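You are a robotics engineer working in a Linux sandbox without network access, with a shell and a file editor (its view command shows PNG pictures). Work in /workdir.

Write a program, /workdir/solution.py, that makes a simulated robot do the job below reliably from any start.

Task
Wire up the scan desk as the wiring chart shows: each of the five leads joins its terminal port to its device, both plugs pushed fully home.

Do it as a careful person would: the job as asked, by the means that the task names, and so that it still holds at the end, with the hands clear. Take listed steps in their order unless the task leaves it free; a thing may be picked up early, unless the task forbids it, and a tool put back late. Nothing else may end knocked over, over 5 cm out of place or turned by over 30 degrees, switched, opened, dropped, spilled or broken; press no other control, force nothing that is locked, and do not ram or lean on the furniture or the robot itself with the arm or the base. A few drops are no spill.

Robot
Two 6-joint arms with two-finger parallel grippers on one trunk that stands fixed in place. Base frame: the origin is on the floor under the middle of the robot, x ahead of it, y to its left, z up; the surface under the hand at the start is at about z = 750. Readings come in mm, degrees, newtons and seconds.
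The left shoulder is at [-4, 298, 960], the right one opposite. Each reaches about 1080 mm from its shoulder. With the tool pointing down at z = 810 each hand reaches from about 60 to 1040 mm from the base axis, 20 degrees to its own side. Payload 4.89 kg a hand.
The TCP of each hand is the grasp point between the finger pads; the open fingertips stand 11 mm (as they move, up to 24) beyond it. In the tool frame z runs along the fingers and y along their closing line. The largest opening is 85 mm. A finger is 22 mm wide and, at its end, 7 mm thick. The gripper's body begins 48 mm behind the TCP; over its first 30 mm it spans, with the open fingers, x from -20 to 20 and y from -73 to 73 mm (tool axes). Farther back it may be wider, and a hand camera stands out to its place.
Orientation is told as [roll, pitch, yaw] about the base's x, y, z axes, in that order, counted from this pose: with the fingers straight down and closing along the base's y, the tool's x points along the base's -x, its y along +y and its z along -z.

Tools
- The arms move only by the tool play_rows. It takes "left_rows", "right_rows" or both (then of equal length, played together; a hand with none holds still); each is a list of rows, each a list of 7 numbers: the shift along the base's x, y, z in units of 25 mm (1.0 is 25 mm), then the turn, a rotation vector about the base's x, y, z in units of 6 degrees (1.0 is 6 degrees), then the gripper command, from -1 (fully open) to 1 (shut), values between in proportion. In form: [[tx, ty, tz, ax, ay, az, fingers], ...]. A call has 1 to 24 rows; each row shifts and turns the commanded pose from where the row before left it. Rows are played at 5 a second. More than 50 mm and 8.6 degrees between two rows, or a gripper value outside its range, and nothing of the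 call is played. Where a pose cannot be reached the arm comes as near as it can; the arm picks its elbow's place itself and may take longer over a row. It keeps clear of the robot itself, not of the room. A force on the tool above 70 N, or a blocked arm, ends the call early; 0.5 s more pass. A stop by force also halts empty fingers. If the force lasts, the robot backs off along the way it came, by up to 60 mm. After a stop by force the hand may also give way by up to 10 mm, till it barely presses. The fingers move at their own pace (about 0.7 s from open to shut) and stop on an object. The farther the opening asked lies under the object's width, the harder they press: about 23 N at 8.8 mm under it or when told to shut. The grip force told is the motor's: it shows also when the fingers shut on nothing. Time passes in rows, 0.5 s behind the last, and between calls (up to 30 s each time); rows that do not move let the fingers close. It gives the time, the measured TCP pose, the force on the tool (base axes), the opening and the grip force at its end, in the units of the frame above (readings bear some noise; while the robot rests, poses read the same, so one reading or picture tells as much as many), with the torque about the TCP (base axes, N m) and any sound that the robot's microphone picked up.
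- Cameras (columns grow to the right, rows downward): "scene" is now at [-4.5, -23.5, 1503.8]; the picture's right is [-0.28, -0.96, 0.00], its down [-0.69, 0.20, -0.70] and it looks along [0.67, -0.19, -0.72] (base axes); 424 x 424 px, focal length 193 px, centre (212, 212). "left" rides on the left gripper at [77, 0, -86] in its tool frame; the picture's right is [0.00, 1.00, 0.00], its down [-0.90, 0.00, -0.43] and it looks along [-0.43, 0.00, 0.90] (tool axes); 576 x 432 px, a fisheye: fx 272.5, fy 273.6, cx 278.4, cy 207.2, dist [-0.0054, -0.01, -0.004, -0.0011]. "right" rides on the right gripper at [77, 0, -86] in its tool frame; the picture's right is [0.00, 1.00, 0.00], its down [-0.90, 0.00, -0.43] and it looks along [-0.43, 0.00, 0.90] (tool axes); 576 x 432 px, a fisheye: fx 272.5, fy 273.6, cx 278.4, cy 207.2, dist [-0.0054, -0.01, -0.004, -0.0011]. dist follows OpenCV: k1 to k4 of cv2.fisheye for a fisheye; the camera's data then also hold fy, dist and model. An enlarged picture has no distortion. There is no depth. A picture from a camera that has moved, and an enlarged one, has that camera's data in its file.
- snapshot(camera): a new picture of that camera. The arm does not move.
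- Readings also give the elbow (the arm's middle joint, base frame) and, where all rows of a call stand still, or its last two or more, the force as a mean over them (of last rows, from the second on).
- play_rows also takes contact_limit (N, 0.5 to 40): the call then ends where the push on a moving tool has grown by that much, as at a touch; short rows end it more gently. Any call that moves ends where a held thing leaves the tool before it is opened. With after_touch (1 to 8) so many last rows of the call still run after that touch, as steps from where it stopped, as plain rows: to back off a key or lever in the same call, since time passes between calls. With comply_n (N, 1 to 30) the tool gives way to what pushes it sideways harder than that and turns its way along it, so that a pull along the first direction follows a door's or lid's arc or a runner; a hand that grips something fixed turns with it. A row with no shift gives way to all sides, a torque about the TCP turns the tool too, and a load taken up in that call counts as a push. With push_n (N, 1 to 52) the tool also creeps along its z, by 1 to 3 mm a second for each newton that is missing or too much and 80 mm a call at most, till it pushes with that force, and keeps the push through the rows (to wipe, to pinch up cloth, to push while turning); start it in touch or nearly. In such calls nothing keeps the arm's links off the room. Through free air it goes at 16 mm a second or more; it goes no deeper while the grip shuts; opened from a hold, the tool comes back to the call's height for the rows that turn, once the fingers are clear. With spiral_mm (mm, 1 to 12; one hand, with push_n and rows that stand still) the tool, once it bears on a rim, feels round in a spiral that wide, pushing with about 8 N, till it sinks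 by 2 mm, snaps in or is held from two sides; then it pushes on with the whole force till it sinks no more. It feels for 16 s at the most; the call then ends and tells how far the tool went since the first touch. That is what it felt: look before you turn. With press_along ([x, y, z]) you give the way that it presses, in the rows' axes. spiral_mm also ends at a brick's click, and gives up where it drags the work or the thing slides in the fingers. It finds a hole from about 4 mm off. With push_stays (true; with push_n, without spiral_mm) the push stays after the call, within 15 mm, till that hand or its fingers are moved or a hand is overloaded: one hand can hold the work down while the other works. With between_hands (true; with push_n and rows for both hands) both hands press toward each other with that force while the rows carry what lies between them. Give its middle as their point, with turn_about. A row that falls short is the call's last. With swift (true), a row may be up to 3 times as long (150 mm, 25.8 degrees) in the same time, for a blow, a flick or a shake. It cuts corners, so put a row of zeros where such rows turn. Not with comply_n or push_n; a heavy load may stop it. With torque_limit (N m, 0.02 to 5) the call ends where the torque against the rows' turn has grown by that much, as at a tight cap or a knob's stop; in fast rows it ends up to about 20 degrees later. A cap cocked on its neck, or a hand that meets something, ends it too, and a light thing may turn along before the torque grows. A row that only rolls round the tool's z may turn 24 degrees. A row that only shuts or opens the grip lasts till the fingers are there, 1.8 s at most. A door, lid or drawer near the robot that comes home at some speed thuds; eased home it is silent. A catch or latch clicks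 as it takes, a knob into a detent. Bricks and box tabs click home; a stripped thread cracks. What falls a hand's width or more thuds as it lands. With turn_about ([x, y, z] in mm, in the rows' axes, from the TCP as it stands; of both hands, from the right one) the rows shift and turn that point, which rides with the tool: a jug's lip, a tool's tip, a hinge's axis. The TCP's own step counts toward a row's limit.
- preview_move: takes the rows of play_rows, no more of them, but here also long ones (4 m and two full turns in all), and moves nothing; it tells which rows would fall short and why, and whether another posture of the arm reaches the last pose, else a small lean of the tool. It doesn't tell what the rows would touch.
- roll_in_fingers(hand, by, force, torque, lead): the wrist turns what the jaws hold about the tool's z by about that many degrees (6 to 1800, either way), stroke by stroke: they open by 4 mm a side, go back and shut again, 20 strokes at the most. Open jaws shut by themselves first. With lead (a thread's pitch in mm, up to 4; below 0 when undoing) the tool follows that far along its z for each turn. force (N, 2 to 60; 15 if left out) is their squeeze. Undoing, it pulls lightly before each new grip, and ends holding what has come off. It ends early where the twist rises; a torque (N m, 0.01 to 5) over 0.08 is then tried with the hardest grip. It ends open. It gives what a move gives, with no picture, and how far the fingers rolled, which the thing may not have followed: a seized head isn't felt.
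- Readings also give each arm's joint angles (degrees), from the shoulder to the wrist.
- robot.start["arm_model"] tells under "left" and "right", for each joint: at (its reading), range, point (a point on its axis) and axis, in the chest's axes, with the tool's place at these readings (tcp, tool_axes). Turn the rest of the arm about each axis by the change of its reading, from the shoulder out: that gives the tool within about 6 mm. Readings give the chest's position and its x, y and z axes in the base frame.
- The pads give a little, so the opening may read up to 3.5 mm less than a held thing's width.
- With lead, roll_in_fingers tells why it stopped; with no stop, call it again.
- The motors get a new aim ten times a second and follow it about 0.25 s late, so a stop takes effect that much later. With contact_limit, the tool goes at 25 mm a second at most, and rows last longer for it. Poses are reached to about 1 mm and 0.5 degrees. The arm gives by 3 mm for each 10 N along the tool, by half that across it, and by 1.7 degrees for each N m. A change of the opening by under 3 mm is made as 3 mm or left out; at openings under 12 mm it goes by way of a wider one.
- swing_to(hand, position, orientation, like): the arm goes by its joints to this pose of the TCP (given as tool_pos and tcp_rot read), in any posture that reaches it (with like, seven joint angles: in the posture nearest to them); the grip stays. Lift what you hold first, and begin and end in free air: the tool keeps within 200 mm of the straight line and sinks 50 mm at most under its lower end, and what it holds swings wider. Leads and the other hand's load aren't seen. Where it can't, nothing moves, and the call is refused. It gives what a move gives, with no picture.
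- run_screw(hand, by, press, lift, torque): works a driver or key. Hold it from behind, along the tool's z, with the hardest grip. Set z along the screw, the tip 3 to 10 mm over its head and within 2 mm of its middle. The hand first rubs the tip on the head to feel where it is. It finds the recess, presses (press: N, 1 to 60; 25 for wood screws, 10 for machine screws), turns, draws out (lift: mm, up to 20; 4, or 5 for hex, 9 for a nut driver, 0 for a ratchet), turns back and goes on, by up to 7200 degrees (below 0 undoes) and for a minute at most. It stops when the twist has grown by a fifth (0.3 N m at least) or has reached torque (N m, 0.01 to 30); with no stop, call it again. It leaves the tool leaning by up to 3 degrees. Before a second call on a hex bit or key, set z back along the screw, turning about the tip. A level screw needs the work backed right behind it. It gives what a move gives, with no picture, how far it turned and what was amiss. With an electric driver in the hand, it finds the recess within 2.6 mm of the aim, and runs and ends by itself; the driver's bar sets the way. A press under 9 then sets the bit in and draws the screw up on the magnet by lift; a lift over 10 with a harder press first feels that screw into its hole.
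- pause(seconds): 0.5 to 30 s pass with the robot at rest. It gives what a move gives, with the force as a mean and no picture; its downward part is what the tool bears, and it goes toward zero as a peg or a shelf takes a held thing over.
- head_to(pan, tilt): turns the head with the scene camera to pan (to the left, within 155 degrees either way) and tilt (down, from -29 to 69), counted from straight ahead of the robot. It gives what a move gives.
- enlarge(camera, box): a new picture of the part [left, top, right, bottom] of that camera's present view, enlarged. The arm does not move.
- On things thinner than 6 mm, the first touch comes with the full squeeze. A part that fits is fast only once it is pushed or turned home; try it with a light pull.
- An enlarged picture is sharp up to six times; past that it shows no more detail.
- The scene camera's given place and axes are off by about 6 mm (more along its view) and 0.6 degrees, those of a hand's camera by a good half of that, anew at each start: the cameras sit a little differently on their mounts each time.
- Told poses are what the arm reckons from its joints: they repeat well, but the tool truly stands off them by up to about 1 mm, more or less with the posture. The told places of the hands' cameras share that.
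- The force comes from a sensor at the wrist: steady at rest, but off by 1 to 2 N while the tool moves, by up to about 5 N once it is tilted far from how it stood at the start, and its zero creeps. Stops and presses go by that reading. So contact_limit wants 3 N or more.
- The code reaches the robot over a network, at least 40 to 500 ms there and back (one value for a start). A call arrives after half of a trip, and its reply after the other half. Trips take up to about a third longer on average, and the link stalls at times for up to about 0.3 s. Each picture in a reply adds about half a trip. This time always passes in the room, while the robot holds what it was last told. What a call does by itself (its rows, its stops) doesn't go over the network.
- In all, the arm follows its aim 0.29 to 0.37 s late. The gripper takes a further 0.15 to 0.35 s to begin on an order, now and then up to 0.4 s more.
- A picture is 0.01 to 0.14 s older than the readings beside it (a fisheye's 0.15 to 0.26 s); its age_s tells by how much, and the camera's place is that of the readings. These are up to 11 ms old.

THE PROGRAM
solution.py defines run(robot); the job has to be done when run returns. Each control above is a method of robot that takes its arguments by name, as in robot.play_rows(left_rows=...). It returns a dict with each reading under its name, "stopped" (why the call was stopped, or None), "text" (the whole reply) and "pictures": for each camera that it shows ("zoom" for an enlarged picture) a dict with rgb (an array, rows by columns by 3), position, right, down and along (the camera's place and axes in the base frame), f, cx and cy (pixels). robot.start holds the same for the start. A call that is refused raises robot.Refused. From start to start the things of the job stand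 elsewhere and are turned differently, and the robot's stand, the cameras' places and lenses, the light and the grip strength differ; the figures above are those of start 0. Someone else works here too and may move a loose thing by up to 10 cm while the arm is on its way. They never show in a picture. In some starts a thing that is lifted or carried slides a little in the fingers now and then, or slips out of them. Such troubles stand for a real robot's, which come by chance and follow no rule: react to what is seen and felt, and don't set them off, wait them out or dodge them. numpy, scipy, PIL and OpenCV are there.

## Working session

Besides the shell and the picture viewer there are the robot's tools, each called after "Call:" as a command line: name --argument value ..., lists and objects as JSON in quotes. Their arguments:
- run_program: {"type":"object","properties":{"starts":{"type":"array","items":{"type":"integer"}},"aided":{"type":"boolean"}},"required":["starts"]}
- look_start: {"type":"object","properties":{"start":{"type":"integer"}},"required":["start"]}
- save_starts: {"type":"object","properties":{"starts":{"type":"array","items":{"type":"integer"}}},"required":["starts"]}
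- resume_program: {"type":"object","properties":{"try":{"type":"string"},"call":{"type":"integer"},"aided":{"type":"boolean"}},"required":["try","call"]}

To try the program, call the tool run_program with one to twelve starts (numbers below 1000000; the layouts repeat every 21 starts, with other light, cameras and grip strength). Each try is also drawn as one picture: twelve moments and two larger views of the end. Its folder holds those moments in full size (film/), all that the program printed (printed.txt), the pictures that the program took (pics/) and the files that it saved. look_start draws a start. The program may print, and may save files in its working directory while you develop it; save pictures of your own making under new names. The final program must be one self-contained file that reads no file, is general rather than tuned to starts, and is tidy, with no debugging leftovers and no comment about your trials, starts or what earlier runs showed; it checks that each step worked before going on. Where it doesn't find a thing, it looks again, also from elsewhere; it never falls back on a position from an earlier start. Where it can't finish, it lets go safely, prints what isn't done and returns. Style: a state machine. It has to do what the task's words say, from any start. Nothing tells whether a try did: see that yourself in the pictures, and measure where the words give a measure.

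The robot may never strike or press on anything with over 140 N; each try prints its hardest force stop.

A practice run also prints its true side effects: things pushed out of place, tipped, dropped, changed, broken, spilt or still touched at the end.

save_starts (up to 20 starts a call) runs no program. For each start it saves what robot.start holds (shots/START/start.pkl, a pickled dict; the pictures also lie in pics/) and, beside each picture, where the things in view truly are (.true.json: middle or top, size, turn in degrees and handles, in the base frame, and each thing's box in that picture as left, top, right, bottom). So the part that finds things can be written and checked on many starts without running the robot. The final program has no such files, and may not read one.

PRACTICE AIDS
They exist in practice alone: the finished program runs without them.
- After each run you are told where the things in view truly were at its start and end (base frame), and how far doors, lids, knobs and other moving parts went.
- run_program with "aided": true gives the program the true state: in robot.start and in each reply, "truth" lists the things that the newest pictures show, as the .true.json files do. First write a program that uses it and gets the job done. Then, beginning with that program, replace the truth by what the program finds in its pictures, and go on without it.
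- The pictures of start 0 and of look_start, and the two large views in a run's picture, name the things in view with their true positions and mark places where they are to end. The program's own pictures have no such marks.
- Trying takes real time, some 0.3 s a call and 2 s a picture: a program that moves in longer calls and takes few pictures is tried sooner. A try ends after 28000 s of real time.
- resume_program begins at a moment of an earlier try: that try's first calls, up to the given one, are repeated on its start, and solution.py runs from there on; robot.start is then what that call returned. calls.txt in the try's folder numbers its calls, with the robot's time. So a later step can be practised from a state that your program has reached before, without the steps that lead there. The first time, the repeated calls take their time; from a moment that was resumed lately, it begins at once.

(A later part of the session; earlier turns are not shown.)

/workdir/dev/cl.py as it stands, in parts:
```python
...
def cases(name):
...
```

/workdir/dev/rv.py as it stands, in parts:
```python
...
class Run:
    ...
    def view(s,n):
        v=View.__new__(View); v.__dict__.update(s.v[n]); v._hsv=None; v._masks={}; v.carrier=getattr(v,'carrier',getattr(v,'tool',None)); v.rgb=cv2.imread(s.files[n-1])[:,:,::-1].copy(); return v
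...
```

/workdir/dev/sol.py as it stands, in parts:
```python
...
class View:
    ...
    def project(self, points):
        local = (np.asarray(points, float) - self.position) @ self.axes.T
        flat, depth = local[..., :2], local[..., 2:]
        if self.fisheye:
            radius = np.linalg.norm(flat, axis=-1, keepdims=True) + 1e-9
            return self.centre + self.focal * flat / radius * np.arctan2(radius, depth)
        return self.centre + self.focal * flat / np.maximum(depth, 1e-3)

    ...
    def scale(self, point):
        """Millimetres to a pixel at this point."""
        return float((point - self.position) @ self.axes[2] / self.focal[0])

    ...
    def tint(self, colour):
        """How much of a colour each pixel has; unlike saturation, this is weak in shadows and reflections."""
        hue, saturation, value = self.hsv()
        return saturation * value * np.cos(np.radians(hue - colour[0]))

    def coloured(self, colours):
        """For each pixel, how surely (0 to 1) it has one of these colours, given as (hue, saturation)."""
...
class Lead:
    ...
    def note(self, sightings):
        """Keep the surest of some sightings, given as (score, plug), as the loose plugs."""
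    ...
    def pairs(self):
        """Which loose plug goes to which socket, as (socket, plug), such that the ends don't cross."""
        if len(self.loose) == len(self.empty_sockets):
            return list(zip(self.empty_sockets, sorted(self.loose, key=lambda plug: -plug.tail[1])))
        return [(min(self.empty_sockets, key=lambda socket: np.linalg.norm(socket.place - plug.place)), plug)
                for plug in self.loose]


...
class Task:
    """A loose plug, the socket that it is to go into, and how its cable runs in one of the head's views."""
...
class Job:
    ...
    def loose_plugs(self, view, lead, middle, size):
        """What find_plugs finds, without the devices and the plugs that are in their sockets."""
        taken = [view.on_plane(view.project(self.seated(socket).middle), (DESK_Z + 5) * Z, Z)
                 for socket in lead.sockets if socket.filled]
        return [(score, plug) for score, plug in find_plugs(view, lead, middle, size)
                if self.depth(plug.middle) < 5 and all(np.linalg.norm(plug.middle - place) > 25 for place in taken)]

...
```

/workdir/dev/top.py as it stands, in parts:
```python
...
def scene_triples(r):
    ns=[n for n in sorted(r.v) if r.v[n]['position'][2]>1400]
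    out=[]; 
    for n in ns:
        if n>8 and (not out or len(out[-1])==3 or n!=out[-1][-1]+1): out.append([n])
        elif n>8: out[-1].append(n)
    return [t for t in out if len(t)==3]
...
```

```bash
cd /workdir && cat src/70_work.py
```

```text
    # -- states: taking up a plug

    def harm(self, task, later):
        """How bad it is to do a task before another, whose plug may have to be moved away first, or is lifted along."""
        if task is later:
            return 0.0
        neighbours = sum(np.linalg.norm(task.socket.place - socket.place) < 60 for socket in self.sockets)
        swept, near = (task.sweeps(task.side_of(later), later.plug.middle, margin) for margin in (45.0, 130.0))
        return swept * (neighbours + 3 * later.lifts(task)) + (1 - swept) * 3 * task.lifts(later) + 0.1 * near

    def choose(self):
        """Pick what to do next: look at a plug that may have come loose, or take up a new one."""
        sockets = [socket for socket in self.sockets if socket.failures < self.MOST_FAILURES]
        waiting = [socket for socket in sockets if not socket.filled]
        pops = sum(arm.heard.count("pop") for arm in self.arms)
        if pops > self.pops or not (waiting or self.checked):
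            self.pops, self.checked = pops, True
            for socket in sockets:
                socket.home = False
        doubted = [socket for socket in sockets if socket.filled and not socket.home]
        tasks = [Task(lead, socket, plug, self.strips)
                 for lead in self.leads for socket, plug in lead.pairs() if socket in waiting and not doubted]
        if not doubted and not waiting:
            return self.finish
        if not tasks:
            self.socket = min(doubted or waiting, key=lambda socket: np.linalg.norm(socket.place - self.arm.position))
            self.lead = self.lead_of(self.socket)
            return self.check_socket if doubted else self.search

        task = tasks[best_first(np.array([[self.harm(task, later) for later in tasks] for task in tasks]),
                                [0.3 * task.socket.failures + np.linalg.norm(task.socket.place - task.plug.place) / 1000
                                 for task in tasks])]
        swept = [other for other in tasks if other is not task and other.socket.clearings < self.MOST_CLEARINGS
                 and task.sweeps(task.side_of(other), other.plug.middle, 45.0) > 0.6]
        dbg("   lifts", [(self.sockets.index(a.socket), self.sockets.index(b.socket), round(a.lifts(b), 2)) for a in tasks for b in tasks if a.lifts(b)])  # DBG
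        dbg("   choice", self.sockets.index(task.socket), [self.sockets.index(o.socket) for o in swept])  # DBG
        self.in_the_way = None
        if swept:
            farthest = max(swept, key=lambda other: abs(other.plug.middle[1] - task.plug.middle[1]))
            self.in_the_way, task = partial(task.sweeps, task.side_of(farthest), margin=55.0), farthest
            task.socket.clearings += 1
        self.lead, self.socket, self.plug = task.lead, task.socket, task.plug
        self.shifts, self.checked = 0, False
        return self.inspect

    def inspect(self):
        """Look at the plug from two sides, and decide whether it can be taken as it lies."""
        lead, able = self.lead, self.arms_for(self.seated(self.socket))
        near = self.arms_for(Plug.lying(lead.kind, self.plug.place, 0.0))
        if not able or not near:
            lead.misses.append(self.plug.middle)
            raise Trouble("the plug or its socket is out of reach")
        self.put_to_work(next((arm for arm in near if arm in able), near[0]))
        side = self.viewing_side()

        wide = self.look_down(self.plug.middle - 15 * self.inward, self.plug.heading, 14 * side, 310, 130)
        found = self.loose_plugs(wide, lead, self.plug.middle, (320, 320))
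        lead.note(found + [(0.6, plug) for plug in lead.loose if not wide.shows(plug.middle, 60) and all(
            np.linalg.norm(plug.middle - other.middle) > 40 for _, other in found)])
        dbg("   wide", wide.number, [dbg_plug(p) for _, p in found])  # DBG
        rough = next((plug for socket, plug in lead.pairs() if socket is self.socket), None)
        if rough is None or not wide.shows(rough.middle):
            lead.misses.append(self.plug.middle)
            raise Trouble("the plug is not where it was seen")

        close = self.look_down(rough.tail, rough.heading, -18 * side, 200, 68)
        self.plug, share = fit_loose_plug([wide, close], lead, rough)
        lead.loose = [plug for plug in lead.loose if plug is not rough]
        dbg("   fit", close.number, dbg_plug(self.plug), share); dbg_truth(self.arm, lead, self.plug)  # DBG
        if share < 0.35:
            lead.misses.append(rough.middle)
            raise Trouble("what was taken for the plug doesn't have its shape")
        lead.loose.append(self.plug)
        self.clutter = Clutter([wide, close], self.plug, lead, self.leads)
        may_take = self.arm in able and not self.in_the_way and share > 0.5
        if not (may_take and self.free_hold()):
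            behind = self.look_down(self.plug.at(-85 * X), self.plug.heading, -4 * side, 310, 150)
            self.clutter = Clutter([behind, wide, close], self.plug, lead, self.leads)
        self.hold = self.free_hold() if may_take else None
        return self.take if self.hold else self.shift_plug

    def free_hold(self):
        """A working hold on the plug for which there is room, or None."""
        plug, cover = self.plug, self.clutter.cover(36)
        dbg("   cover", cover, [self.clutter.crowding(h) for h in working_holds(self.plug)], [bool(self.possible(self.arm, h.position, h.axes)) for h in working_holds(self.plug)])  # DBG
        askew = abs(plug.heading) > 70 or abs(plug.axes[2, 0]) > 0.3 or plug.breadth > plug.kind.body[1] + 2.2
        if askew or plug.on_its_side or np.any(cover > -plug.kind.body[0]):
            return None
        return next((hold for hold in working_holds(plug) if self.clutter.crowding(hold) <= 3
                     and self.possible(self.arm, hold.position, hold.axes)), None)

    def hover(self, hold, points):
        """Stop over a hold, for a last look at some points."""
        self.arm.opening = self.WORK_OPENING
        self.travel(self.arm, *hold.backed(self.HOVER), rest=2)
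        return self.arm.look(points)

    def close_on(self, hold):
        """Go from over a hold into it, feeling for things in the way, and shut the fingers."""
        arm, ahead = self.arm, hold.axes[:, 2]
        arm.opening = hold.opening
        arm.move(hold.backed(self.HOVER - 4), rest=3)
        touched = (arm.feel(hold.backed(6)[0] - arm.aim, 4.0, pace=5.0)
                   or arm.feel((9 if hold.on_cable else 6) * ahead, 3.5, pace=1.5))
        if touched:
            if (hold.position - arm.position) @ ahead > 2.0:
                raise Trouble("the fingers met something on their way down")
            arm.shift(0.6 * Z)
        elif hold.on_cable:
            arm.shift(-2 * ahead)
        arm.grip(0.0)

    def take(self):
        """Grip the plug for plugging in, and see how it sits between the fingers."""
        arm, plug = self.arm, self.plug
        view = self.hover(self.hold, plug.at(body_corners(plug.kind, -14.0)))
        now, share = fit_plug([view], self.lead, plug, ON_THE_DESK, (3.0, 1.5, 1.0))
        dbg("   hover", view.number, dbg_plug(now), share)  # DBG
        if share < 0.4 or np.linalg.norm(now.middle - plug.middle) > 3:
            raise Trouble("the plug is no longer where it was")
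        self.hold.position += now.middle - plug.middle
        self.close_on(self.hold)
        # The pads have centred the plug and squared it up.
        pitch = -np.degrees(np.arcsin(plug.axes[2, 0]))
        self.held = Plug(plug.kind, plug.place, turn(0, pitch, heading_of(-arm.axes[:, 0]))).seen_from(
            arm.position, arm.axes)
        self.held_look, self.pokes = self.held, 0
        self.lead.loose = [other for other in self.lead.loose if other is not plug]
        self.held_look = self.see_held(least_slip=2.0)[1]
        return self.carry

    def best_shift(self, hold, room):
        """The way to shift the plug to where it lies well, with room around it and out of other cables' way."""
        plug, able = self.plug, self.arms_for(self.seated(self.socket))
        lanes = [(self.lead_of(socket), socket) for socket in self.sockets
                 if socket.filled or (self.in_the_way and socket is not self.socket)]
        others = np.array([other.middle[1] for lead in self.leads for other in lead.loose if other is not plug]
                          + [socket.place[1] for socket in self.sockets if socket.filled])
        anchors = [socket.place for socket in self.lead.sockets if socket.filled]
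        tether = 370 - np.linalg.norm(hold.point - plug.middle) / 2
        best, choice = -np.inf, None
        for shift, angle, goal in ways_to_shift(plug, hold):
            y = goal.middle[1]
            if not (-270 < self.depth(goal.tail) and self.depth(goal.nose) < max(-35, self.depth(plug.nose) - 20)
                    and self.sockets[-1].place[1] - 40 < y < self.sockets[0].place[1] + 60):
                continue
            merit = (min(room(goal.at(np.linspace(-goal.kind.body[0] - 6, 4, 6)[:, None] * X)).min(), 34.0)
                     - 0.04 * np.linalg.norm(shift) - 0.05 * abs(angle) - 0.3 * max(abs(goal.heading) - 50, 0)
                     - 0.15 * max(self.depth(goal.nose) + 75, 0)
                     - 6 * np.sum((others - y) * (others - plug.middle[1]) < 0)
                     - 0.3 * sum(max(np.linalg.norm(hold.point + shift - anchor) - tether, 0) for anchor in anchors))
            if merit > best:
                arms = self.arms_for(goal)
                merit -= 10 * sum(within(abs(lead.beside_lane(socket, goal.middle)), 45) for lead, socket in lanes)
                merit -= 40 * self.in_the_way(goal.middle) if self.in_the_way else 0
                merit -= 50 * (self.arm not in arms) + 20 * all(arm not in able for arm in arms)
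                merit -= 0.1 * abs(y - self.socket.place[1]) * (self.arm not in able)
            if merit > best and hold.on_cable:
                passing = (replace(hold, position=hold.position + share * shift + 10 * Z, point=hold.point + 30 * Z)
                           for share in (0.2, 0.4, 0.6, 0.8, 1.0))
                merit -= min(0.1 * sum(map(self.clutter.crowding, passing)), 40)
            if merit > best:
                best, choice = merit, (shift, angle, goal)
        dbg("   spot", best, choice and dbg_plug(choice[2]))  # DBG
        return choice

    def plan_shift(self):
        """A hold with room that is near the plug's middle, and the way to go with it. Failures bring others up."""
        cable = trace_cable(self.clutter.views, self.lead, self.plug, 200)
        holds = [hold for hold in moving_holds(self.plug, cable) if self.possible(self.arm, hold.position + Z, hold.axes)
                 and self.clutter.views[0].shows(hold.point, 40)]
        crowding = np.array([self.clutter.crowding(hold) for hold in holds])
        costs = crowding + [np.linalg.norm(hold.point - self.plug.middle) / 10 + 3 * hold.on_cable + (hold.floor > 0)
                            + 16 * (1 + hold.axes[2, 2]) + 10 * abs(hold.axes[2, 1]) for hold in holds]
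        order = [index for index in np.argsort(costs) if crowding[index] <= 12 + 12 * self.socket.failures]
        good = sum(costs[index] < costs[order[0]] + 8 for index in order)
        room = self.clutter.room_map(cable)
        for index in (*np.roll(order[:good], -5 * self.socket.failures), *order[good:good + 10]):
            way = self.best_shift(holds[index], room)
            if way:
                dbg("   holds", len(holds), "lean", holds[index].axes[2, :2] * 60, "take", float((holds[index].point - self.plug.place) @ self.plug.axes[:, 0]), "cost", costs[index], holds[index].floor)  # DBG
                return holds[index], *way
        raise Trouble("there is no room to grip the plug or its cable")

    def shift_plug(self):
        """Lay a plug that is hemmed in, in the way or lying badly down again where it can be taken."""
        arm, plug = self.arm, self.plug
        self.shifts += 1
        if self.shifts > self.MOST_SHIFTS:
            raise Trouble("the plug can't be laid free")
        hold, shift, angle, goal = self.plan_shift()
        patch = grid(hold.point, hold.axes[:, 1], hold.axes[:, 0], (hold.width + 6, 10), 0.5)
        view = self.hover(hold, grid(hold.point, X, Y, (50, 50), 50))
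        across = view.sample(patch, view.coloured([self.lead.colour])).mean(axis=0)
        dbg("   hover", view.number, across.sum() / 2)  # DBG
        if across.sum() < 3:
            raise Trouble("the lead is no longer where it was")
        hold.position += (across @ patch.mean(axis=0) / across.sum() - hold.point) * hold.on_cable
        self.close_on(hold)
        if not 1.0 < arm.width < hold.width + 5:
            raise Trouble(f"the fingers shut to {arm.width:.1f} mm, not on the lead")

        axes = turn(0, 0, angle) @ hold.axes
        if plug.on_its_side and not hold.on_cable:
            roll = (50.0 if arm.side == "right" else -50.0) * np.sign(goal.axes[0, 0])
            axes = Rotation.from_rotvec(roll * goal.axes[:, 0], degrees=True).as_matrix() @ axes
        end = arm.aim + shift + (FINGER_TIP - 5) * (hold.axes - axes)[:, 2]
        lowering = max(hold.clearance - CABLE - 0.5, 0)
        if hold.on_cable:
            arm.drag((arm.aim - 10 * hold.axes[:, 2], hold.axes), (end + 12 * Z, axes))
        else:
            clear = arm.aim + 3 * Z - 35 * plug.axes[:, 0] * np.any(self.clutter.cover(40) > -plug.kind.body[0])
            arm.move((clear, hold.axes), (clear - (55 - lowering / 2) * hold.axes[:, 2], hold.axes),
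                     (end + (53 - lowering / 2) * Z, axes), (end + (12 - lowering) * Z, axes), pace=16.0)
        arm.feel((end[2] + 0.5 - lowering - arm.aim[2]) * Z, 4.0)
        self.let_go()
        self.lead.loose = [goal if other is plug else other for other in self.lead.loose]
        self.plug = goal
        return self.overview if self.in_the_way else self.inspect

    # -- states: plugging in

    def tool_for(self, plug):
        """The pose of the hand that puts the held plug in this pose."""
        axes = plug.axes @ self.held.axes.T
        return plug.place - axes @ self.held.place, axes

    def lift_to(self, goal):
        """Take the held plug up, over the other leads and down to a pose."""
        arm = self.arm
        poses = [self.held.carried_to(arm.aim, arm.aim_axes), Plug(goal.kind, goal.place.copy(), goal.axes)]
        clear = arm.aim - max(self.depth(poses[0].nose) + 3, 0) * self.inward
        for plug in poses:
            plug.place -= max(self.depth(plug.nose) + 45, 0) * self.inward
            plug.place[2] = self.socket.place[2] + 22
        arm.move((clear, arm.aim_axes), (clear + 15 * Z, arm.aim_axes), *map(self.tool_for, (*poses, goal)),
                 pace=20.0, rest=2)

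    def carry(self):
        self.lift_to(self.seated(self.socket, self.STANDOFF))
        return self.aim

    def see_held(self, least_slip, also=()):
        """Look at the held plug and allow for a slip. Returns the view, and the pose that its outline gives."""
        arm, before = self.arm, self.held_look
        if abs(arm.width - before.kind.body[1]) > 1.5:
            raise Trouble(f"the fingers are {arm.width:.1f} mm apart, which is not the plug's width")
        plug = before.carried_to(arm.position, arm.axes)
        view = arm.look(np.vstack([plug.at(body_corners(plug.kind, -12.0)), *also]))
        self.held.place[1] = before.place[1] = arm.finger_middle(view)
        plug, share = fit_plug([view], self.lead, before.carried_to(arm.position, arm.axes), IN_THE_FINGERS)
        now = plug.seen_from(arm.position, arm.axes) if share > 0.35 else before
        dbg("   held", view.number, "prior", dbg_plug(self.held.carried_to(arm.position, arm.axes)), "fit", dbg_plug(plug), share, "slip", np.linalg.norm(now.nose - before.nose), now.angle_to(before)); dbg_truth(arm, self.lead, self.held.carried_to(arm.position, arm.axes))  # DBG
        if max(np.linalg.norm(now.nose - before.nose), np.linalg.norm(now.middle - before.middle)) > least_slip:
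            self.held = self.held.seen_from(before.place, before.axes).carried_to(now.place, now.axes)
            self.held_look = now
        return view, now

    def aim(self):
        """See the plug and the hole in one picture, and bring the plug's nose right before the hole."""
        arm, socket = self.arm, self.socket
        view, _ = self.see_held(least_slip=0.8, also=[socket.place + 10 * Z])
        score, hole, _ = match_socket(view, socket.place, self.inward, [socket.kind], 2.5,
                                      np.array(socket.kind.hole) + 4)
        dbg("   hole", score, hole - socket.place)  # DBG
        goal, (left, up) = self.seated(socket, 2.5), self.POKES[self.pokes]
        if score > 0.92 and np.linalg.norm(hole - socket.place) < 2.0:
            goal.place += hole - socket.place
        goal.place += left * goal.axes[:, 1] + up * Z
        position, axes = self.tool_for(goal)
        arm.move((position - 3 * self.inward, axes), pace=6.0, rest=1)
        arm.move((position, axes), rest=1)
        dbg("   off", self.held.carried_to(arm.position, arm.axes).nose - goal.nose, "poke", self.pokes)  # DBG
        return self.press

    def push(self, in_hole):
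        """Push toward the sockets in small steps, giving way sideways, until it gets hard; then ease off.

        The plate around a hole stops a plug dead, while in the hole it goes on against growing resistance.
        Returns whether it is in the hole, and whether it snapped home.
        """
        arm, zero = self.arm, self.arm.force
        snaps, step, met = arm.heard.count("snap"), 4.5 * self.inward, np.inf
        for _ in range(18):
            arm.play([(step / 2, STILL)] * 2)
            load = arm.force - zero
            force, depth = -load @ self.inward, self.depth(arm.position + arm.axes @ FINGER_CORNER)
            met = min(met, depth) if force > 3.5 else met
            in_hole, snapped = in_hole or depth > met + 1.5, arm.heard.count("snap") > snaps
            dbg("   push", self.depth(self.held.carried_to(arm.position, arm.axes).nose) if self.held else depth, force)  # DBG
            if depth > -1.5 or force > (27 if in_hole and not snapped else 13):
                break
            sideways = load + force * self.inward
            step = 1.5 * self.inward + (sideways - np.clip(sideways, -2, 2)) / (3 * STIFFNESS)
        dbg("   pressed nose", self.held.carried_to(arm.position, arm.axes).nose - self.socket.place if self.held else depth, in_hole, snapped)  # DBG
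        arm.move((arm.aim - max(force - 3, 0) / STIFFNESS * self.inward, arm.aim_axes))
        return in_hole or snapped, snapped

    def let_go(self):
        self.held = None
        self.arm.grip(max(self.arm.width + 9, 16.0))
        self.arm.shift(-45 * self.arm.aim_axes[:, 2], pace=15.0)

    def press(self):
        """Push the plug into its socket. If it meets the plate instead, draw back and aim again."""
        arm = self.arm
        in_hole, snapped = self.push(in_hole=False)
        if in_hole:
            self.socket.filled, self.socket.home = True, snapped
            self.let_go()
            return self.overview
        depth = self.depth(self.held.carried_to(arm.position, arm.axes).nose)
        arm.shift(-(depth + self.STANDOFF) * self.inward, pace=5.0, rest=2)
        self.pokes += 1
        if abs(depth - 1.0) > 3.2:
            raise Trouble("the plug has slid along the fingers")
        if self.pokes == len(self.POKES):
            raise Trouble("the plug doesn't go into the hole")
        return self.aim

    def check_socket(self):
        """See whether the socket's plug is there, and fully home."""
        socket, seat = self.socket, self.seated(self.socket)
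        self.put_to_work(self.arms_for(seat)[0])
        for roll in (0, 15, -15):
            view = self.look_down(seat.middle, 0.0, roll, 200, 40)
            self.plug, share = fit_plug([view], self.lead, seat, IN_A_SOCKET, (8.0, 5.0, 3.0, 1.5, 1.0))
            dbg("   seated", view.number, self.sockets.index(socket), self.plug.place - seat.place, dbg_plug(self.plug), share); dbg_truth(self.arm, self.lead, self.plug)  # DBG
            if share > 0.45:
                socket.home = self.depth(self.plug.place) > (-2.5 if socket.pushed else -1.3)
                return self.choose if socket.home else self.push_home
        socket.filled = socket.pushed = False
        socket.failures += 1
        self.lead.loose.append(Plug.lying(socket.kind, self.seated(socket, 0.0).place, seat.heading))
        return self.overview

    def push_home(self):
        """Push a plug that sticks out of its socket from behind, where the fingers can't slip on it."""
        hold = pushing_hold(self.plug)
        self.socket.failures += self.socket.pushed
        self.socket.pushed, self.checked = True, False
        self.travel(self.arm, *hold.backed(self.HOVER))
        self.close_on(hold)
        self.push(in_hole=True)
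        self.let_go()
        return self.check_socket if self.socket.failures < self.MOST_FAILURES else self.overview

    # -- states: after trouble, and at the end

    def recover(self):
        """Lay back what the hand holds and get clear, then start over with the plug."""
        arm = self.arm
        if not self.leads:
            return self.survey if self.looks < self.MOST_LOOKS else self.finish
        if self.socket:
            self.socket.failures += 1
        if self.held:
            plug = self.held.carried_to(arm.position, arm.axes)
            if arm.width > 2 and plug.place[2] > DESK_Z + 20:
                plug = Plug.lying(plug.kind, self.plug.place - max(self.depth(self.plug.nose) + 20, 0) * self.inward,
                                  self.plug.heading)
                self.lift_to(Plug(plug.kind, plug.place + 15 * Z, plug.axes))
                arm.feel(-15 * Z, 4.0)
            self.lead.loose.append(Plug.lying(plug.kind, plug.place, plug.heading))
        if arm.opening == 0:
            self.let_go()
        else:
            arm.shift(-45 * arm.aim_axes[:, 2], pace=15.0)
        return self.overview

    def finish(self):
        for arm in self.arms:
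            self.park(arm)
        if not self.leads:
            print("Not done: the sockets and the chart could not be made out, so nothing is plugged in.")
        for lead in self.leads:
            count = sum(not socket.home for socket in lead.sockets)
            if count:
                print(f"Not done: {count} plug(s) of the lead in row {lead.row} of the chart are not seen to be home.")
        return None


def run(robot):
    Job(robot).run()
```

```bash
cd /workdir && cat src/30_sockets.py; cat dev/lf.py dev/od.py dev/ed.py dev/build.py dev/sum.py; cat dev/dbg.py
```

```text
# ---------------------------------------------------------------- sockets and the chart

@dataclass(eq=False)
class Socket:
    place: np.ndarray
    kind: Kind = None
    label: np.ndarray = None
    filled: bool = False        # a plug is in it
    pushed: bool = False        # that plug has had a push from behind
    home: bool = False          # and has been seen to be fully home
    failures: int = 0
    clearings: int = 0          # how often its plug was moved out of another cable's way


def socket_pattern(kind, size, step, blur):
    """The light plate of a socket with its dark hole, as seen from the front."""
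    points = np.abs(grid(np.zeros(3), X, Y, size, step)[..., :2])
    half = np.array(kind.hole) / 2
    inside = half[0] - np.linalg.norm(points, axis=-1) if kind.round else np.min(half - points, -1)
    return (1 / (1 + np.exp(np.clip(inside / blur, -20, 20)))).astype(np.float32)


def front_patch(view, middle, inward, size, step):
    """A head-on, grey picture of a piece of the devices' fronts, in which coloured glints are dark."""
    grey = view.rgb.min(axis=2).astype(np.float32)
    excess = step / view.scale(middle)
    if excess > 1.5:
        grey = cv2.GaussianBlur(grey, (0, 0), excess / 2.5)
    return view.sample(grid(middle, np.cross(inward, Z), -Z, size, step), grey)


def socket_candidates(view, depths):
    """Places that look like a socket, as (score, place), taking them to be at the usual height."""
    height = np.array([0.0, 0.0, DESK_Z + SOCKET_RISE])
    middle = view.on_plane(view.size / 2, height, Z)
    found = []
    for x in depths:
        centre, size = np.array([x, middle[1], height[2]]), (700, 66)
        points = grid(centre, -Y, -Z, size, 1.0)
        patch = front_patch(view, centre, X, size, 1.0)
        inner = (BEZEL[0] - 4, BEZEL[1] - 4)
        score = np.max([cv2.matchTemplate(patch, socket_pattern(kind, inner, 1.0, 0.6), cv2.TM_CCOEFF_NORMED)
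                        for kind in KINDS], axis=0)
        left, top = int(inner[0] // 2), int(inner[1] // 2)
        for v, u in np.argwhere((score > 0.55) & (score == cv2.dilate(score, np.ones((9, 9))))):
            point = points[v + top, u + left]
            if view.shows(point, 14):
                found.append((float(score[v, u]), view.on_plane(view.project(point), height, Z)))
    return found


def socket_row(views):
    """The sockets from left to right: the best straight row among all that looks like one."""
    found = []
    depths = np.arange(760.0, 1100.0, 60.0)
    for score, place in sorted((c for view in views for c in socket_candidates(view, depths)), key=lambda c: -c[0]):
        if all(np.linalg.norm(place - other) > 9 for _, other in found):
            found.append((score, place))
    scores, places = np.array([c[0] for c in found]), np.array([c[1] for c in found])
    best, row = 0.0, []
    for i, j in zip(*np.triu_indices(min(len(found), 25), 1)):
        along = places[j] - places[i]
        if abs(along[1]) < max(150, 4 * abs(along[0])):
            continue
        near = []
        for k in np.flatnonzero(np.abs((places - places[i]) @ np.cross(along, Z)) < 4 * np.linalg.norm(along)):
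            if len(near) < 2 * LEAD_COUNT and all(abs(places[k, 1] - places[n, 1]) > BEZEL[0] for n in near):
                near.append(k)
        if scores[near].sum() > best:
            best, row = scores[near].sum(), near
    return [Socket(place) for place in sorted(places[row], key=lambda p: -p[1])]


def match_socket(view, place, inward, kinds, reach, size=(BEZEL[0] - 3, BEZEL[1] - 3)):
    """The socket within reach of a place, as (score, its place on the same plane, its kind)."""
    step = 0.2 if reach < 8 else 0.4
    patch = np.log(front_patch(view, place, inward, np.array(size) + 2 * reach, step) + 20)
    best = (-1.0, place, None)
    for kind in kinds:
        pattern = socket_pattern(kind, size, step, max(0.15, 0.5 * view.scale(place)))
        score, shift = peak(cv2.matchTemplate(patch, pattern, cv2.TM_CCOEFF_NORMED))
        if score > best[0]:
            best = (score, place + step * (shift[0] * np.cross(inward, Z) - shift[1] * Z), kind)
    return best


def first_sightings(view, sockets):
    """Pair the roughly known sockets with what a hand's camera shows, allowing them one common shift."""
    places = np.array([socket.place for socket in sockets])
    found = socket_candidates(view, places[:, 0].mean() + np.array([-20.0, 0.0, 20.0]))
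    best, pairs = 0.0, {}
    for shift in (place - known for _, place in found for known in places):
        if np.linalg.norm(shift) < 55:
            near = {index: (score, place) for score, place in sorted(found, key=lambda c: c[0])
                    for index in np.flatnonzero(np.linalg.norm(places + shift - place, axis=1) < 9)}
            total = sum(score ** 3 for score, _ in near.values()) - np.linalg.norm(shift) / 300
            if total > best:
                best, pairs = total, near
    return [(index, view.project(place)) for index, (_, place) in pairs.items()]


def adjust(shots, places, mounts):
    """Find the sockets' places and the hand cameras' mount errors that explain all sightings.

    shots is a list of (arm's index, view, [(socket's index, pixel)]). Returns also each sighting's error.
    """
    def unpack(values):
        return values[:places.size].reshape(-1, 3), values[places.size:].reshape(-1, 6)

    def errors(values):
        where, mount = unpack(values)
        return np.concatenate([(view.mounted(mount[arm]).project(where[index]) - pixel) * view.scale(where[index])
                               for arm, view, sightings in shots for index, pixel in sightings])

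    def residuals(values):
        where, mount = unpack(values)
        off_line = where[:, 0] - np.polyval(np.polyfit(where[:, 1], where[:, 0], 1), where[:, 1])
        return np.concatenate([errors(values) / 0.4, (mount / [4, 4, 4, 0.4, 0.4, 0.4]).ravel(), off_line / 0.7,
                               (where[:, 2] - where[:, 2].mean()) / 0.7, (where - places).ravel() / 100])

    fit = least_squares(residuals, np.concatenate([places.ravel(), mounts.ravel()]), loss="soft_l1", xtol=1e-6)
    return *unpack(fit.x), np.linalg.norm(errors(fit.x).reshape(-1, 2), axis=1)


def head_mount(view, seen, places):
    """The mount error of the head's camera, from where it saw the sockets and where they have proved to be."""
    pixels = view.project(seen)
    return least_squares(lambda mount: np.append((view.mounted(mount).project(places) - pixels) / 0.2,
                                                 mount / [6, 6, 6, 0.6, 0.6, 0.6]), np.zeros(6), loss="soft_l1").x


def chart_bars(view):
    """The chart's coloured bars from top to bottom, as (left end, right end, (hue, saturation)), or none."""
    rgb = view.rgb.astype(np.float32) + 8
    relative = cv2.GaussianBlur(rgb, (0, 0), 1.5, sigmaY=0.6) / cv2.GaussianBlur(rgb, (0, 0), view.focal[0] / 40)
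    strength = np.ptp(relative, axis=2) / np.maximum(relative.max(axis=2), 0.8)
    hue, saturation, _ = view.hsv()
    _, labels, boxes, _ = cv2.connectedComponentsWithStats((strength > 0.12).astype(np.uint8))
    bars = []
    for index in np.flatnonzero(boxes[1:, 2] > np.maximum(view.focal[0] / 20, 4 * boxes[1:, 3])) + 1:
        v, u = np.nonzero(labels == index)
        weight = strength[v, u]
        line = np.polyfit(u, v, 1, w=weight)
        strong = u[weight > 0.5 * weight.max()]
        ends = [np.array([x, np.polyval(line, x)]) for x in (strong.min() - 0.5, strong.max() + 0.5)]
        mean = np.sum(weight ** 4 * np.exp(1j * np.radians(hue[v, u])))
        bars.append((*ends, (float(np.degrees(np.angle(mean))), float(np.percentile(saturation[v, u], 90)))))
    for left, right, _ in bars:
        length = right[0] - left[0]
        stack = [bar for bar in bars if abs(bar[0][0] - left[0]) + abs(bar[1][0] - right[0]) < 0.5 * length
                 and abs(bar[0][1] - left[1]) < 1.3 * length]
        hues = np.sort([bar[2][0] % 360 for bar in stack])
        if len(stack) == LEAD_COUNT and np.diff(hues, append=hues[0] + 360).min() > 15:
            return sorted(stack, key=lambda bar: bar[0][1])
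    return []


def chart_label(view, bars, row, side):
    """The word in the box at one end of a bar (side 0 is left), upright and cut close, ink bright."""
    start, end = bars[row][1 - side], bars[row][side]
    down = (bars[-1][side] - bars[0][side]) / (len(bars) - 1)
    along = np.linspace(0.0, 0.85, 255)[::2 * side - 1]
    pixels = (end + along[None, :, None] * (end - start) + np.linspace(-0.62, 0.38, 75)[:, None, None] * down)
    pixels = pixels.astype(np.float32)
    grey = cv2.remap(view.rgb.mean(axis=2).astype(np.float32), pixels[..., 0], pixels[..., 1], cv2.INTER_CUBIC)
    near = grey[22:53, :150] if side else grey[22:53, -150:]
    low, high = np.percentile(near, [5, 95])
    ink = np.clip((grey - low) / (high - low), 0, 1)
    if side:
        ink = 1 - ink
    boxes = cv2.connectedComponentsWithStats((ink > 0.55).astype(np.uint8))[2]
    letters = np.array([box[:4] for box in boxes[1:]
                        if 14 < box[3] < 46 and abs(box[1] + box[3] / 2 - 37) < 13 and box[2] > 6 and box[4] > 70
                        and box[4] > 0.25 * box[2] * box[3] and box[0] > 4 and box[0] + box[2] < 251]).reshape(-1, 4)
    if len(letters) == 0:
        raise Trouble("a word of the chart can't be made out")
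    (left, top), (right, bottom) = letters[:, :2].min(0), (letters[:, :2] + letters[:, 2:]).max(0)
    return ink[max(top - 3, 0):bottom + 3, max(left - 3, 0):right + 3].astype(np.float32)


def socket_label(view, place, inward):
    return front_patch(view, place + LABEL_RISE * Z, inward, (76, 16), 0.4)


def likeness(word, label):
    """How well a word of the chart matches the middle of a socket's label, in either polarity."""
    best = 0.0
    for width in range(50, label.shape[1] - 24, 3):
        margin = (label.shape[1] - width) // 2 - 8
        for stretch in (0.8, 0.9, 1.0, 1.12, 1.25):
            height = round(width * word.shape[0] / word.shape[1] * stretch)
            if 15 <= height <= label.shape[0] - 4:
                pattern = cv2.resize(word, (width, height), interpolation=cv2.INTER_AREA)
                score = cv2.matchTemplate(label[:, margin:-margin], pattern, cv2.TM_CCOEFF_NORMED)
                best = max(best, float(np.abs(score).max()))
    return best


import sys,time,types; sys.path.insert(0,'/workdir/dev')
from cl import *
from top import scene_triples,top
sol.dbg=lambda *a:None
ims=[]
for a in sys.argv[1:]:
    name,k=a.split(':'); k=int(k); r=Run(name); T=scene_triples(r)[k]
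    for r,job,w,*_ in cases(name):
        if w>T[2]: break
    job.strips=[r.view(n) for n in T]
    for lead in job.leads:
        if lead.empty_sockets: lead.note([item for view, y in zip(job.strips, job.STRIPS) for item in job.loose_plugs(view, lead, np.array([760.0, y]), (400, 480))])
    tasks=[Task(l,s,p,job.strips) for l in job.leads for s,p in l.pairs()]
    im=top(r,T,1.4)
    for t in tasks:
        for p in t.cable[::4]: cv2.circle(im,(int((200-p[1])/1.4),int((960-p[0])/1.4)),0,(255,255,255),-1)
    res=[(job.sockets.index(a.socket),job.sockets.index(b.socket),round(a.lifts(b),2)) for a in tasks for b in tasks if a.lifts(b)]
    print(name,k,res); cv2.putText(im,name[4:]+' '+str(res).replace(' ',''),(5,275),0,0.5,(255,255,0),1); ims.append(im)
sheet(ims,2,'/tmp/o.png',1)
import sys,time,types; sys.path.insert(0,'/workdir/dev')
from cl import *
from top import scene_triples,top
L=[]; sol.dbg=lambda *a:L.append(a)
ims=[]
for a in sys.argv[1:]:
    name,k=a.split(':'); k=int(k)
    r,job,*_=next(cases(name)); places=np.array([s.place for s in job.sockets])
    first=[r.view(n) for n in (1,2,3)]; rough=[s.place for s in socket_row(first)]
    carrier=first[1].axes.T.copy(); first[1].carrier=carrier; m=head_mount(first[1],rough,places)
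    job.strips=[r.view(n) for n in scene_triples(r)[k]]
    for v in job.strips: v.carrier=carrier; v.mounted(m)
    job.pops=0; job.checked=False
    for arm in job.arms: arm.heard=''
    t=time.time()
    for lead in job.leads:
        lead.note([item for view, y in zip(job.strips, job.STRIPS) for item in job.loose_plugs(view, lead, np.array([760.0, y]), (400, 480))])
    t1=time.time()-t
    out=''; 
    fits=[l for l in r.log if l.startswith('   fit')][0]; p=plug_of(KINDS[0],fits[fits.index('('):]); err=min((q.place-p.place for ld in job.leads for q in ld.loose),key=np.linalg.norm)
    for step in range(20):
        if all(s.filled for s in job.sockets): break
        L.clear(); t=time.time(); job.choose()
        if step==0: out+='t%.1f,%.1f '%(t1,time.time()-t)+str([l for l in L if 'lifts' in l[0]][0][1]).replace(' ','')+' '
        i=job.sockets.index(job.socket)
        if job.in_the_way:
            y=min((y for y in np.arange(-700,200,5.) if job.in_the_way([0,y,0])==0),key=lambda y:abs(y-job.plug.middle[1])); out+=' park%d(%+.0f)'%(i,y-job.plug.middle[1]); job.plug.place[1]+=y-job.plug.middle[1]
        else: job.socket.filled=job.socket.home=True; job.lead.loose=[p for p in job.lead.loose if p is not job.plug]; out+=' %d'%i
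    print(name[4:],'err',err[:2].round(),out)
def sub(f,a,b,cnt=1):
    s=open(f).read(); assert s.count(a)>=1,(f,a[:60]); assert cnt==0 or s.count(a)==cnt,(f,a[:60],s.count(a)); open(f,'w').write(s.replace(a,b))
def between(f,a,b,new):
    s=open(f).read(); i=s.index(a); j=s.index(b,i) if b else len(s); open(f,'w').write(s[:i]+new+s[j:])
import glob,sys,re
mode=sys.argv[1] if len(sys.argv)>1 else 'lib'
s=''.join(open(f).read() for f in sorted(glob.glob('/workdir/src/*.py')))
if mode=='final':
    s=''.join(l for l in s.splitlines(True) if not l.rstrip().endswith('# DBG'))
    open('/workdir/solution.py','w').write(s)
else:
    s+='\n'+open('/workdir/dev/dbg.py').read()
    open('/workdir/dev/sol.py','w').write(s)
    if mode!='lib':
        if mode!='dev': s+='\n'+open(mode).read()
        open('/workdir/solution.py','w').write(s)
import sys,re,glob
# sum.py run : one line per attempt
ds=[d.split('/')[-1] for a in sys.argv[1:] for d in sorted(glob.glob('/workdir/runs/'+a+('*' if '_' not in a else '')))]
for d in ds:
    print('#####',d); t=0; out=''; st=''; clear=''
    for l in open('/workdir/runs/'+d+'/log.txt'):
        l=l.rstrip()
        if l.startswith('== '): st=l.split()[1]
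        if l.startswith('    .'):
            t=float(l.split()[1])
            if 'pop' in l: out+=' POP'
            if 'thud' in l: out+=' THUD'
            if 'left the tool' in l: out+=' LOST'
        elif l.startswith('== inspect'): out+='\n%4d %ss%s'%(t,clear,l.split()[2]) if not out.endswith('>') else ''
        elif l.startswith('   wide'): out+=' v'+l.split()[1]
        elif l.startswith('   fit'):
            a=re.findall(r'-?\d+\.\d+',l); out+=' (%.0f %.0f %.0f r%.0f p%.0f h%.0f %s)'%(*map(float,a[:6]),a[6])
        elif l.startswith('   holds'): out+=' shift@'+l.split('take ')[1].split('.')[0]+('H' if l.endswith('8.50') else '')+'c'+l.split('cost ')[1].split('.')[0]+('L' if abs(float(l.split('[')[1].split()[0]))>5 else '')+'>'
        elif l.startswith('   held'):
            m=re.search(r'\) (\S+) slip (\S+) (\S+)',l); out+=' %s(%.1f,%.0f%s)'%(st[0],float(m[2]),float(m[3]),'?' if float(m[1])<=0.35 else '')
        elif l.startswith('   pressed'):
            a=l.replace('[',' ').replace(']',' ').split()
            out+=(' OK' if a[-1]=='True' else ' NOSNAP' if a[-2]=='True' else ' x')+'['+' '.join(a[2:-2])+']'
        elif l.startswith('!!'): out+=' !!'+l[3:45]
        elif l.startswith('   choice'): out+=' '; clear='' if l.endswith('[]') else 'clear%s:'%l.split()[1]
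        elif l.startswith('== search'): out+=' SEARCH'
        elif l.startswith('== push_home'): out+=' PUSH'
        elif l.startswith('   seated'): out+=' c%s:%s/%s'%(l.split()[2],l.split()[3][1:],l.split()[-1][1:])
    out=re.sub(r' r-?0 p-?0','',out); out=re.sub(r' t\((0\.\d|1\.[0-4]),\d\) a\(0\.[0-7],\d\) OK\[.*?\]',' ok',out); out=re.sub(r' c\d:-?0\.\d/\.[89]\d| c\d:1\.\d/\.[89]\d',' c',out)
    out=re.sub(r'\n *\d+ (s\d) v\d+ \([^()]*\) ok',r' \1',out)
    print(out,'END %d'%t)
_LOG=None
def dbg(*a):
    global _LOG
    if _LOG is None: _LOG=open('log.txt','w')
    f=lambda v:('['+' '.join('%.1f'%x for x in np.ravel(v))+']' if isinstance(v,np.ndarray) else '%.2f'%v if isinstance(v,(float,np.floating)) else str(v))
    print(*map(f,a),file=_LOG,flush=True)
import pickle
_N=[0]; _VIEWS={}
def dbg_play(arm,n,options):
    r=arm.reading
    ex=[l for l in r['text'].split('\n') if not l.startswith(('time','left_','right_','chest','head','left joints','right joints','stopped'))]
    dbg('    .',r['time'],arm.side[0],n,'p',arm.position,'e',arm.position-arm.aim,'F',arm.force,'w',arm.width,(r['stopped'] or '')[:110],*ex)
def dbg_view(view):
    _N[0]+=1; view.number=_N[0]
    _VIEWS[_N[0]]={k:v for k,v in view.__dict__.items() if k not in('_hsv','_masks','rgb')}; pickle.dump(_VIEWS,open('views.pkl','wb'))
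def dbg_keep(name,*things):
    def plain(x):
        if isinstance(x,View): return {'View':{k:v for k,v in x.__dict__.items() if k not in('_hsv','_masks')}}
        if isinstance(x,Socket): return x.place
        if isinstance(x,(list,tuple)): return [plain(y) for y in x]
        return x
    pickle.dump(plain(things),open(name+'.pkl','wb'))
def dbg_load(f):
    def back(x):
        if isinstance(x,dict) and 'View' in x:
            v=View.__new__(View); v.__dict__.update(x['View']); v._hsv=None; v._masks={}; return v
        if isinstance(x,list): return [back(y) for y in x]
        return x
    return back(pickle.load(open(f,'rb')))
def dbg_plug(p):
    e=Rotation.from_matrix(p.axes).as_euler('xyz',degrees=True)
    return '(%.1f %.1f %.1f | %.1f %.1f %.1f)'%(*p.place,*e)
def dbg_truth(arm,lead,plug):
    t=[x for x in arm.robot_last.get('truth',[]) if x['name'].endswith('plug')] if hasattr(arm,'robot_last') else []
    c=(plug.nose+plug.tail)/2
    if t:
        x=min(t,key=lambda x:np.linalg.norm(np.array(x['centre'])-c)); dbg('      truth',x['name'],'err',c-x['centre'],'hd',x['yaw']+90,'tilt',x['tilt'],x.get('foot_top_z'))
DBG_TIME=1400
```

```bash
cd /workdir && cat dev/cl.py dev/top.py | head -90; python dev/build.py lib; python dev/sum.py 017_start31 017_start34 017_start39
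```

```text
# replay inspect decisions offline: cl.py run [wide view numbers]
import sys; sys.path.insert(0,'/workdir/dev')
from rv import *
import sol
ROW={0:1,1:0,2:0,3:1,4:2,5:3,6:4,7:2,8:3,9:4}
def cases(name):
    r=Run(name); l=[x for x in r.log if x.startswith('mounts')][-1]
    xyz=[np.array(m.split(),float) for m in re.findall(r'\[(.*?)\]',l)[-3:]]
    job=Job.__new__(Job); job.sockets=[Socket(p,KINDS[max(ROW[i]-2,0)]) for i,p in enumerate(np.array(xyz).T)]; job.inward=X
    job.leads=[r.lead(i) for i in range(5)]
    for i,s in enumerate(job.sockets): job.leads[ROW[i]].sockets.append(s)
    arms=[]
    for side in ('left','right'):
        a=Arm.__new__(Arm); a.side=side; a.base=np.array([60.0, 420.0 if side == "left" else -420.0, 960.0]); arms.append(a)
    job.arms=arms; job.in_the_way=None
    for i,l in enumerate(r.log):
        a=l.split()
        if l.startswith('    .'): job.arm=arms[a[2]=='r']
        if l.startswith('== '): sock=int(a[2]) if a[2]!='None' else None
        if l.startswith('   pressed') and a[-2]=='True': job.sockets[sock].filled=True
        if l.startswith('   seated') and float(a[-1])<0.45: job.sockets[sock].filled=False
        if l.startswith('   wide'): w=int(a[1])
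        if l.startswith('   fit'):
            job.socket=job.sockets[sock]; job.lead=job.leads[ROW[sock]]; job.plug=plug_of(job.lead.kind,l[l.index('('):])
            nxt=next(x for x in r.log[i:] if x.startswith('== ')).split()[1]
            yield r,job,w,int(a[1]),nxt
if __name__=='__main__':
    sol.dbg=lambda *a:None
    want=[int(x) for x in sys.argv[2:]]; ims=[]
    for r,job,w,c,nxt in cases(sys.argv[1]):
        if want and w not in want: continue
        vs=[r.view(w),r.view(c)]; old=job.plug
        job.plug,share=fit_loose_plug(vs,job.lead,min((p for _,p in job.loose_plugs(vs[0],job.lead,old.middle,(320,320))),key=lambda p:np.linalg.norm(p.middle-old.middle)))
        if nxt=='shift_plug': vs=[r.view(c+1)]+vs
        job.clutter=cl=Clutter(vs,job.plug,job.lead,job.leads)
        free=job.free_hold() is not None
        if want or free!=(nxt=='take') or job.plug.on_its_side!=old.on_its_side: print(sys.argv[1],w,nxt,'free',free,dbg_plug(job.plug),'%.2f'%share,[cl.crowding(h) for h in working_holds(job.plug)],cl.cover(36)[[0,-1]] if len(cl.cover(36)) else '')
        if want:
            import time; t=time.time(); sol.dbg=lambda *a:print('  ',*a) if 'holds' in a[0] or 'spot' in a[0] else None
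            hold,shift,angle,spot=job.plan_shift(); print('  time %.1f'%(time.time()-t)); sol.dbg=lambda *a:None
            im=vs[0].rgb.copy(); draw(vs[0],spot,im); dots(vs[0],hold.room()[0][:200],im,(0,255,255))
            p=hold.point; cv2.arrowedLine(im,*[tuple(int(c) for c in vs[0].project(q)) for q in (p,p+shift)],(255,255,255),2); ims.append(im)
    if ims: sheet(ims,len(ims),'/tmp/o_%s.png'%sys.argv[1],0.7)
import sys; sys.path.insert(0,'/workdir/dev')
from rv import *
def scene_triples(r):
    ns=[n for n in sorted(r.v) if r.v[n]['position'][2]>1400]
    out=[]; 
    for n in ns:
        if n>8 and (not out or len(out[-1])==3 or n!=out[-1][-1]+1): out.append([n])
        elif n>8: out[-1].append(n)
    return [t for t in out if len(t)==3]
def top(r,t,step=2.0):
    P=grid(np.array([760.,-280,752]),-Y,-X,(960,400),step); im=np.zeros(P.shape[:2]+(3,),np.uint8); best=np.full(P.shape[:2],1e9)
    for n in t:
        v=r.view(n); px=v.project(P); d=np.abs(px[...,0]-v.size[0]/2)+1e4*~v.shows(P); m=d<np.minimum(best,9e3); im[m]=v.sample(P)[m]; best=np.minimum(best,d)
    return im
if __name__=='__main__':
    ims=[]
    for a in sys.argv[1:]:
        name,*ks=a.split(':'); r=Run(name); T=scene_triples(r)
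        for k in ([int(x) for x in ks[0].split(',')] if ks else range(len(T))):
            if k<len(T):
                im=top(r,T[k]); cv2.putText(im,'%s %d v%d'%(name[4:],k,T[k][0]),(5,190),0,0.5,(255,255,0),1); ims.append(im)
    sheet(ims,3,'/tmp/o.png',1)
##### 017_start31
  s0  s9  s5  s1 
 307 clear6:s8 v55 (810 -376 756 h9 0.90) shift@-10Hc1>  s6  s7 
 470 s8 v78 (839 -312 758 r-1 p7 h44 0.67) shift@-139c17L> v82 (758 -405 759 r-2 p1 h119 0.90) shift@-10c0> v86 (698 -446 756 h134 0.90) shift@-90c12> v90 (782 -485 758 r-13 p1 h114 0.68) shift@-14Hc2L> v94 (777 -518 756 r-18 p3 h113 0.90) !!the plug can't be laid free  s4  s2  s3 
 814 s8 v124 (776 -520 758 r-8 p2 h115 0.79) shift@-22Hc3> !!the right arm fell 93 mm short of its aim !!the right arm fell 428 mm short of its aim !!the right arm fell 413 mm short of its aim !!the right arm fell 403 mm short of its aim !!the right arm fell 397 mm short of its aim !!the right arm fell 394 mm short of its aim !!the right arm fell 38 mm short of its aim !!the right arm fell 390 mm short of its aim END 879
##### 017_start34
  s1  s9  s5 
 216 s0 v48 (807 80 755 h33 0.89) t(0.5,1) LOST !!the left arm was stopped: stopped in row 7 
 249 clear8:s6 v55 (858 -555 756 h-33 0.89) shift@-14c0>  s8 
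 338 s7 v70 (823 -290 755 h-19 0.90) t(0.2,1) a(1.3,4) OK[9.0 -0.2 -0.1]  s4 
 433 s2 v86 (899 -305 756 r-1 p23 h-33 0.85) shift@-167c20> v90 (805 -206 755 h15 0.90) shift@-6c0> v94 (817 -203 755 h5 0.90) shift@-2c1> LOST !!the right arm was stopped: stopped in row  
 534 s6 v101 (896 -666 756 h-20 0.89) shift@-18c1L> v105 (827 -637 756 h-25 0.89) t(0.0,0) a(1.8,2) OK[12.7 -0.1 -0.4] 
 610 s2 v113 (817 -221 755 h-3 0.89) shift@-2c4L> v117 (818 -202 755 h4 0.90) shift@-2c2L> v121 (827 -198 755 h0 0.90) shift@-6Hc1> v125 (837 -194 755 h3 0.90) ok  s3  s0 c c c c c c c c c c END 849
##### 017_start39
  s9  s1  s5  s0  s2 
 376 clear8:s6 v63 (805 -571 756 h8 0.89) shift@-14c0>  s8  s7 
 536 s4 v86 (905 -318 756 r-2 p7 h-28 0.88) shift@-43c6L> !!the fingers met something on their way dow 
 577 s4 v93 (906 -321 754 r0 p10 h-30 0.88) shift@-43c9L> v97 (906 -295 755 r3 p18 h-44 0.89) shift@-57c10L> POP s4 c c c c c c2:0.0/.00 c2:-5.2/.07 c2:0.0/.00 c c  s6 
 823 s2 v130 (901 -157 755 h26 0.89) shift@-14c3L> v134 (848 -153 755 h52 0.89) ok  s3 c c c c c c c c c c END 998
```

```bash
cd /workdir && cat > /tmp/t1.py <<'E'
import sys; sys.path.insert(0,'/workdir/dev')
from cl import *
from top import scene_triples,top
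sol.dbg=lambda *a:None
name,k='017_start34',7
r=Run(name); T=scene_triples(r)[k]
for r,job,w,*_ in cases(name):
    if w>T[2]: break
job.strips=[r.view(n) for n in T]
for lead in job.leads:
    if lead.empty_sockets: lead.note([item for view, y in zip(job.strips, job.STRIPS) for item in job.loose_plugs(view, lead, np.array([760.0, y]), (400, 480))])
ims=[]
for l in job.leads:
  for s,p in l.pairs():
    t=Task(l,s,p,job.strips); v=t.view
    print(job.sockets.index(s),l.colour,v.number,v.size,v.scale(p.middle),len(t.cable))
    m=v.coloured([l.colour]); mb=cv2.GaussianBlur(np.maximum(m,0.45*v.coloured(l.other_colours)),(0,0),1/v.scale(p.middle))
    c=v.project(p.tail).astype(int); sl=(slice(max(c[1]-60,0),c[1]+100),slice(max(c[0]-80,0),c[0]+80))
    a=np.hstack([v.rgb[sl],np.dstack([m[sl]*255]*3).astype(np.uint8),np.dstack([np.clip(v.tint(l.colour)[sl]*600,0,255)]*3).astype(np.uint8)])
    ims.append(cv2.resize(a,(960,320)))
cv2.imwrite('/tmp/o.png',np.vstack(ims)[...,::-1])
E
python /tmp/t1.py
```

```text
2 (-134.00096130371094, 0.7250573039054871) 75 [424 424] 1.406122892615594 36
0 (136.47669982910156, 0.5973625183105469) 75 [424 424] 1.2803208727856827 192
3 (136.47669982910156, 0.5973625183105469) 75 [424 424] 1.3321023609639626 132
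4 (0.03697406128048897, 0.7652760744094849) 75 [424 424] 1.4327206934799865 36Traceback (most recent call last):
  File "/tmp/t1.py", line 20, in <module>
    ims.append(cv2.resize(a,(960,320)))
               ~~~~~~~~~~^^^^^^^^^^^^^
cv2.error: OpenCV(4.12.0) /io/opencv/modules/imgproc/src/resize.cpp:4208: error: (-215:Assertion failed) !ssize.empty() in function 'resize'
```

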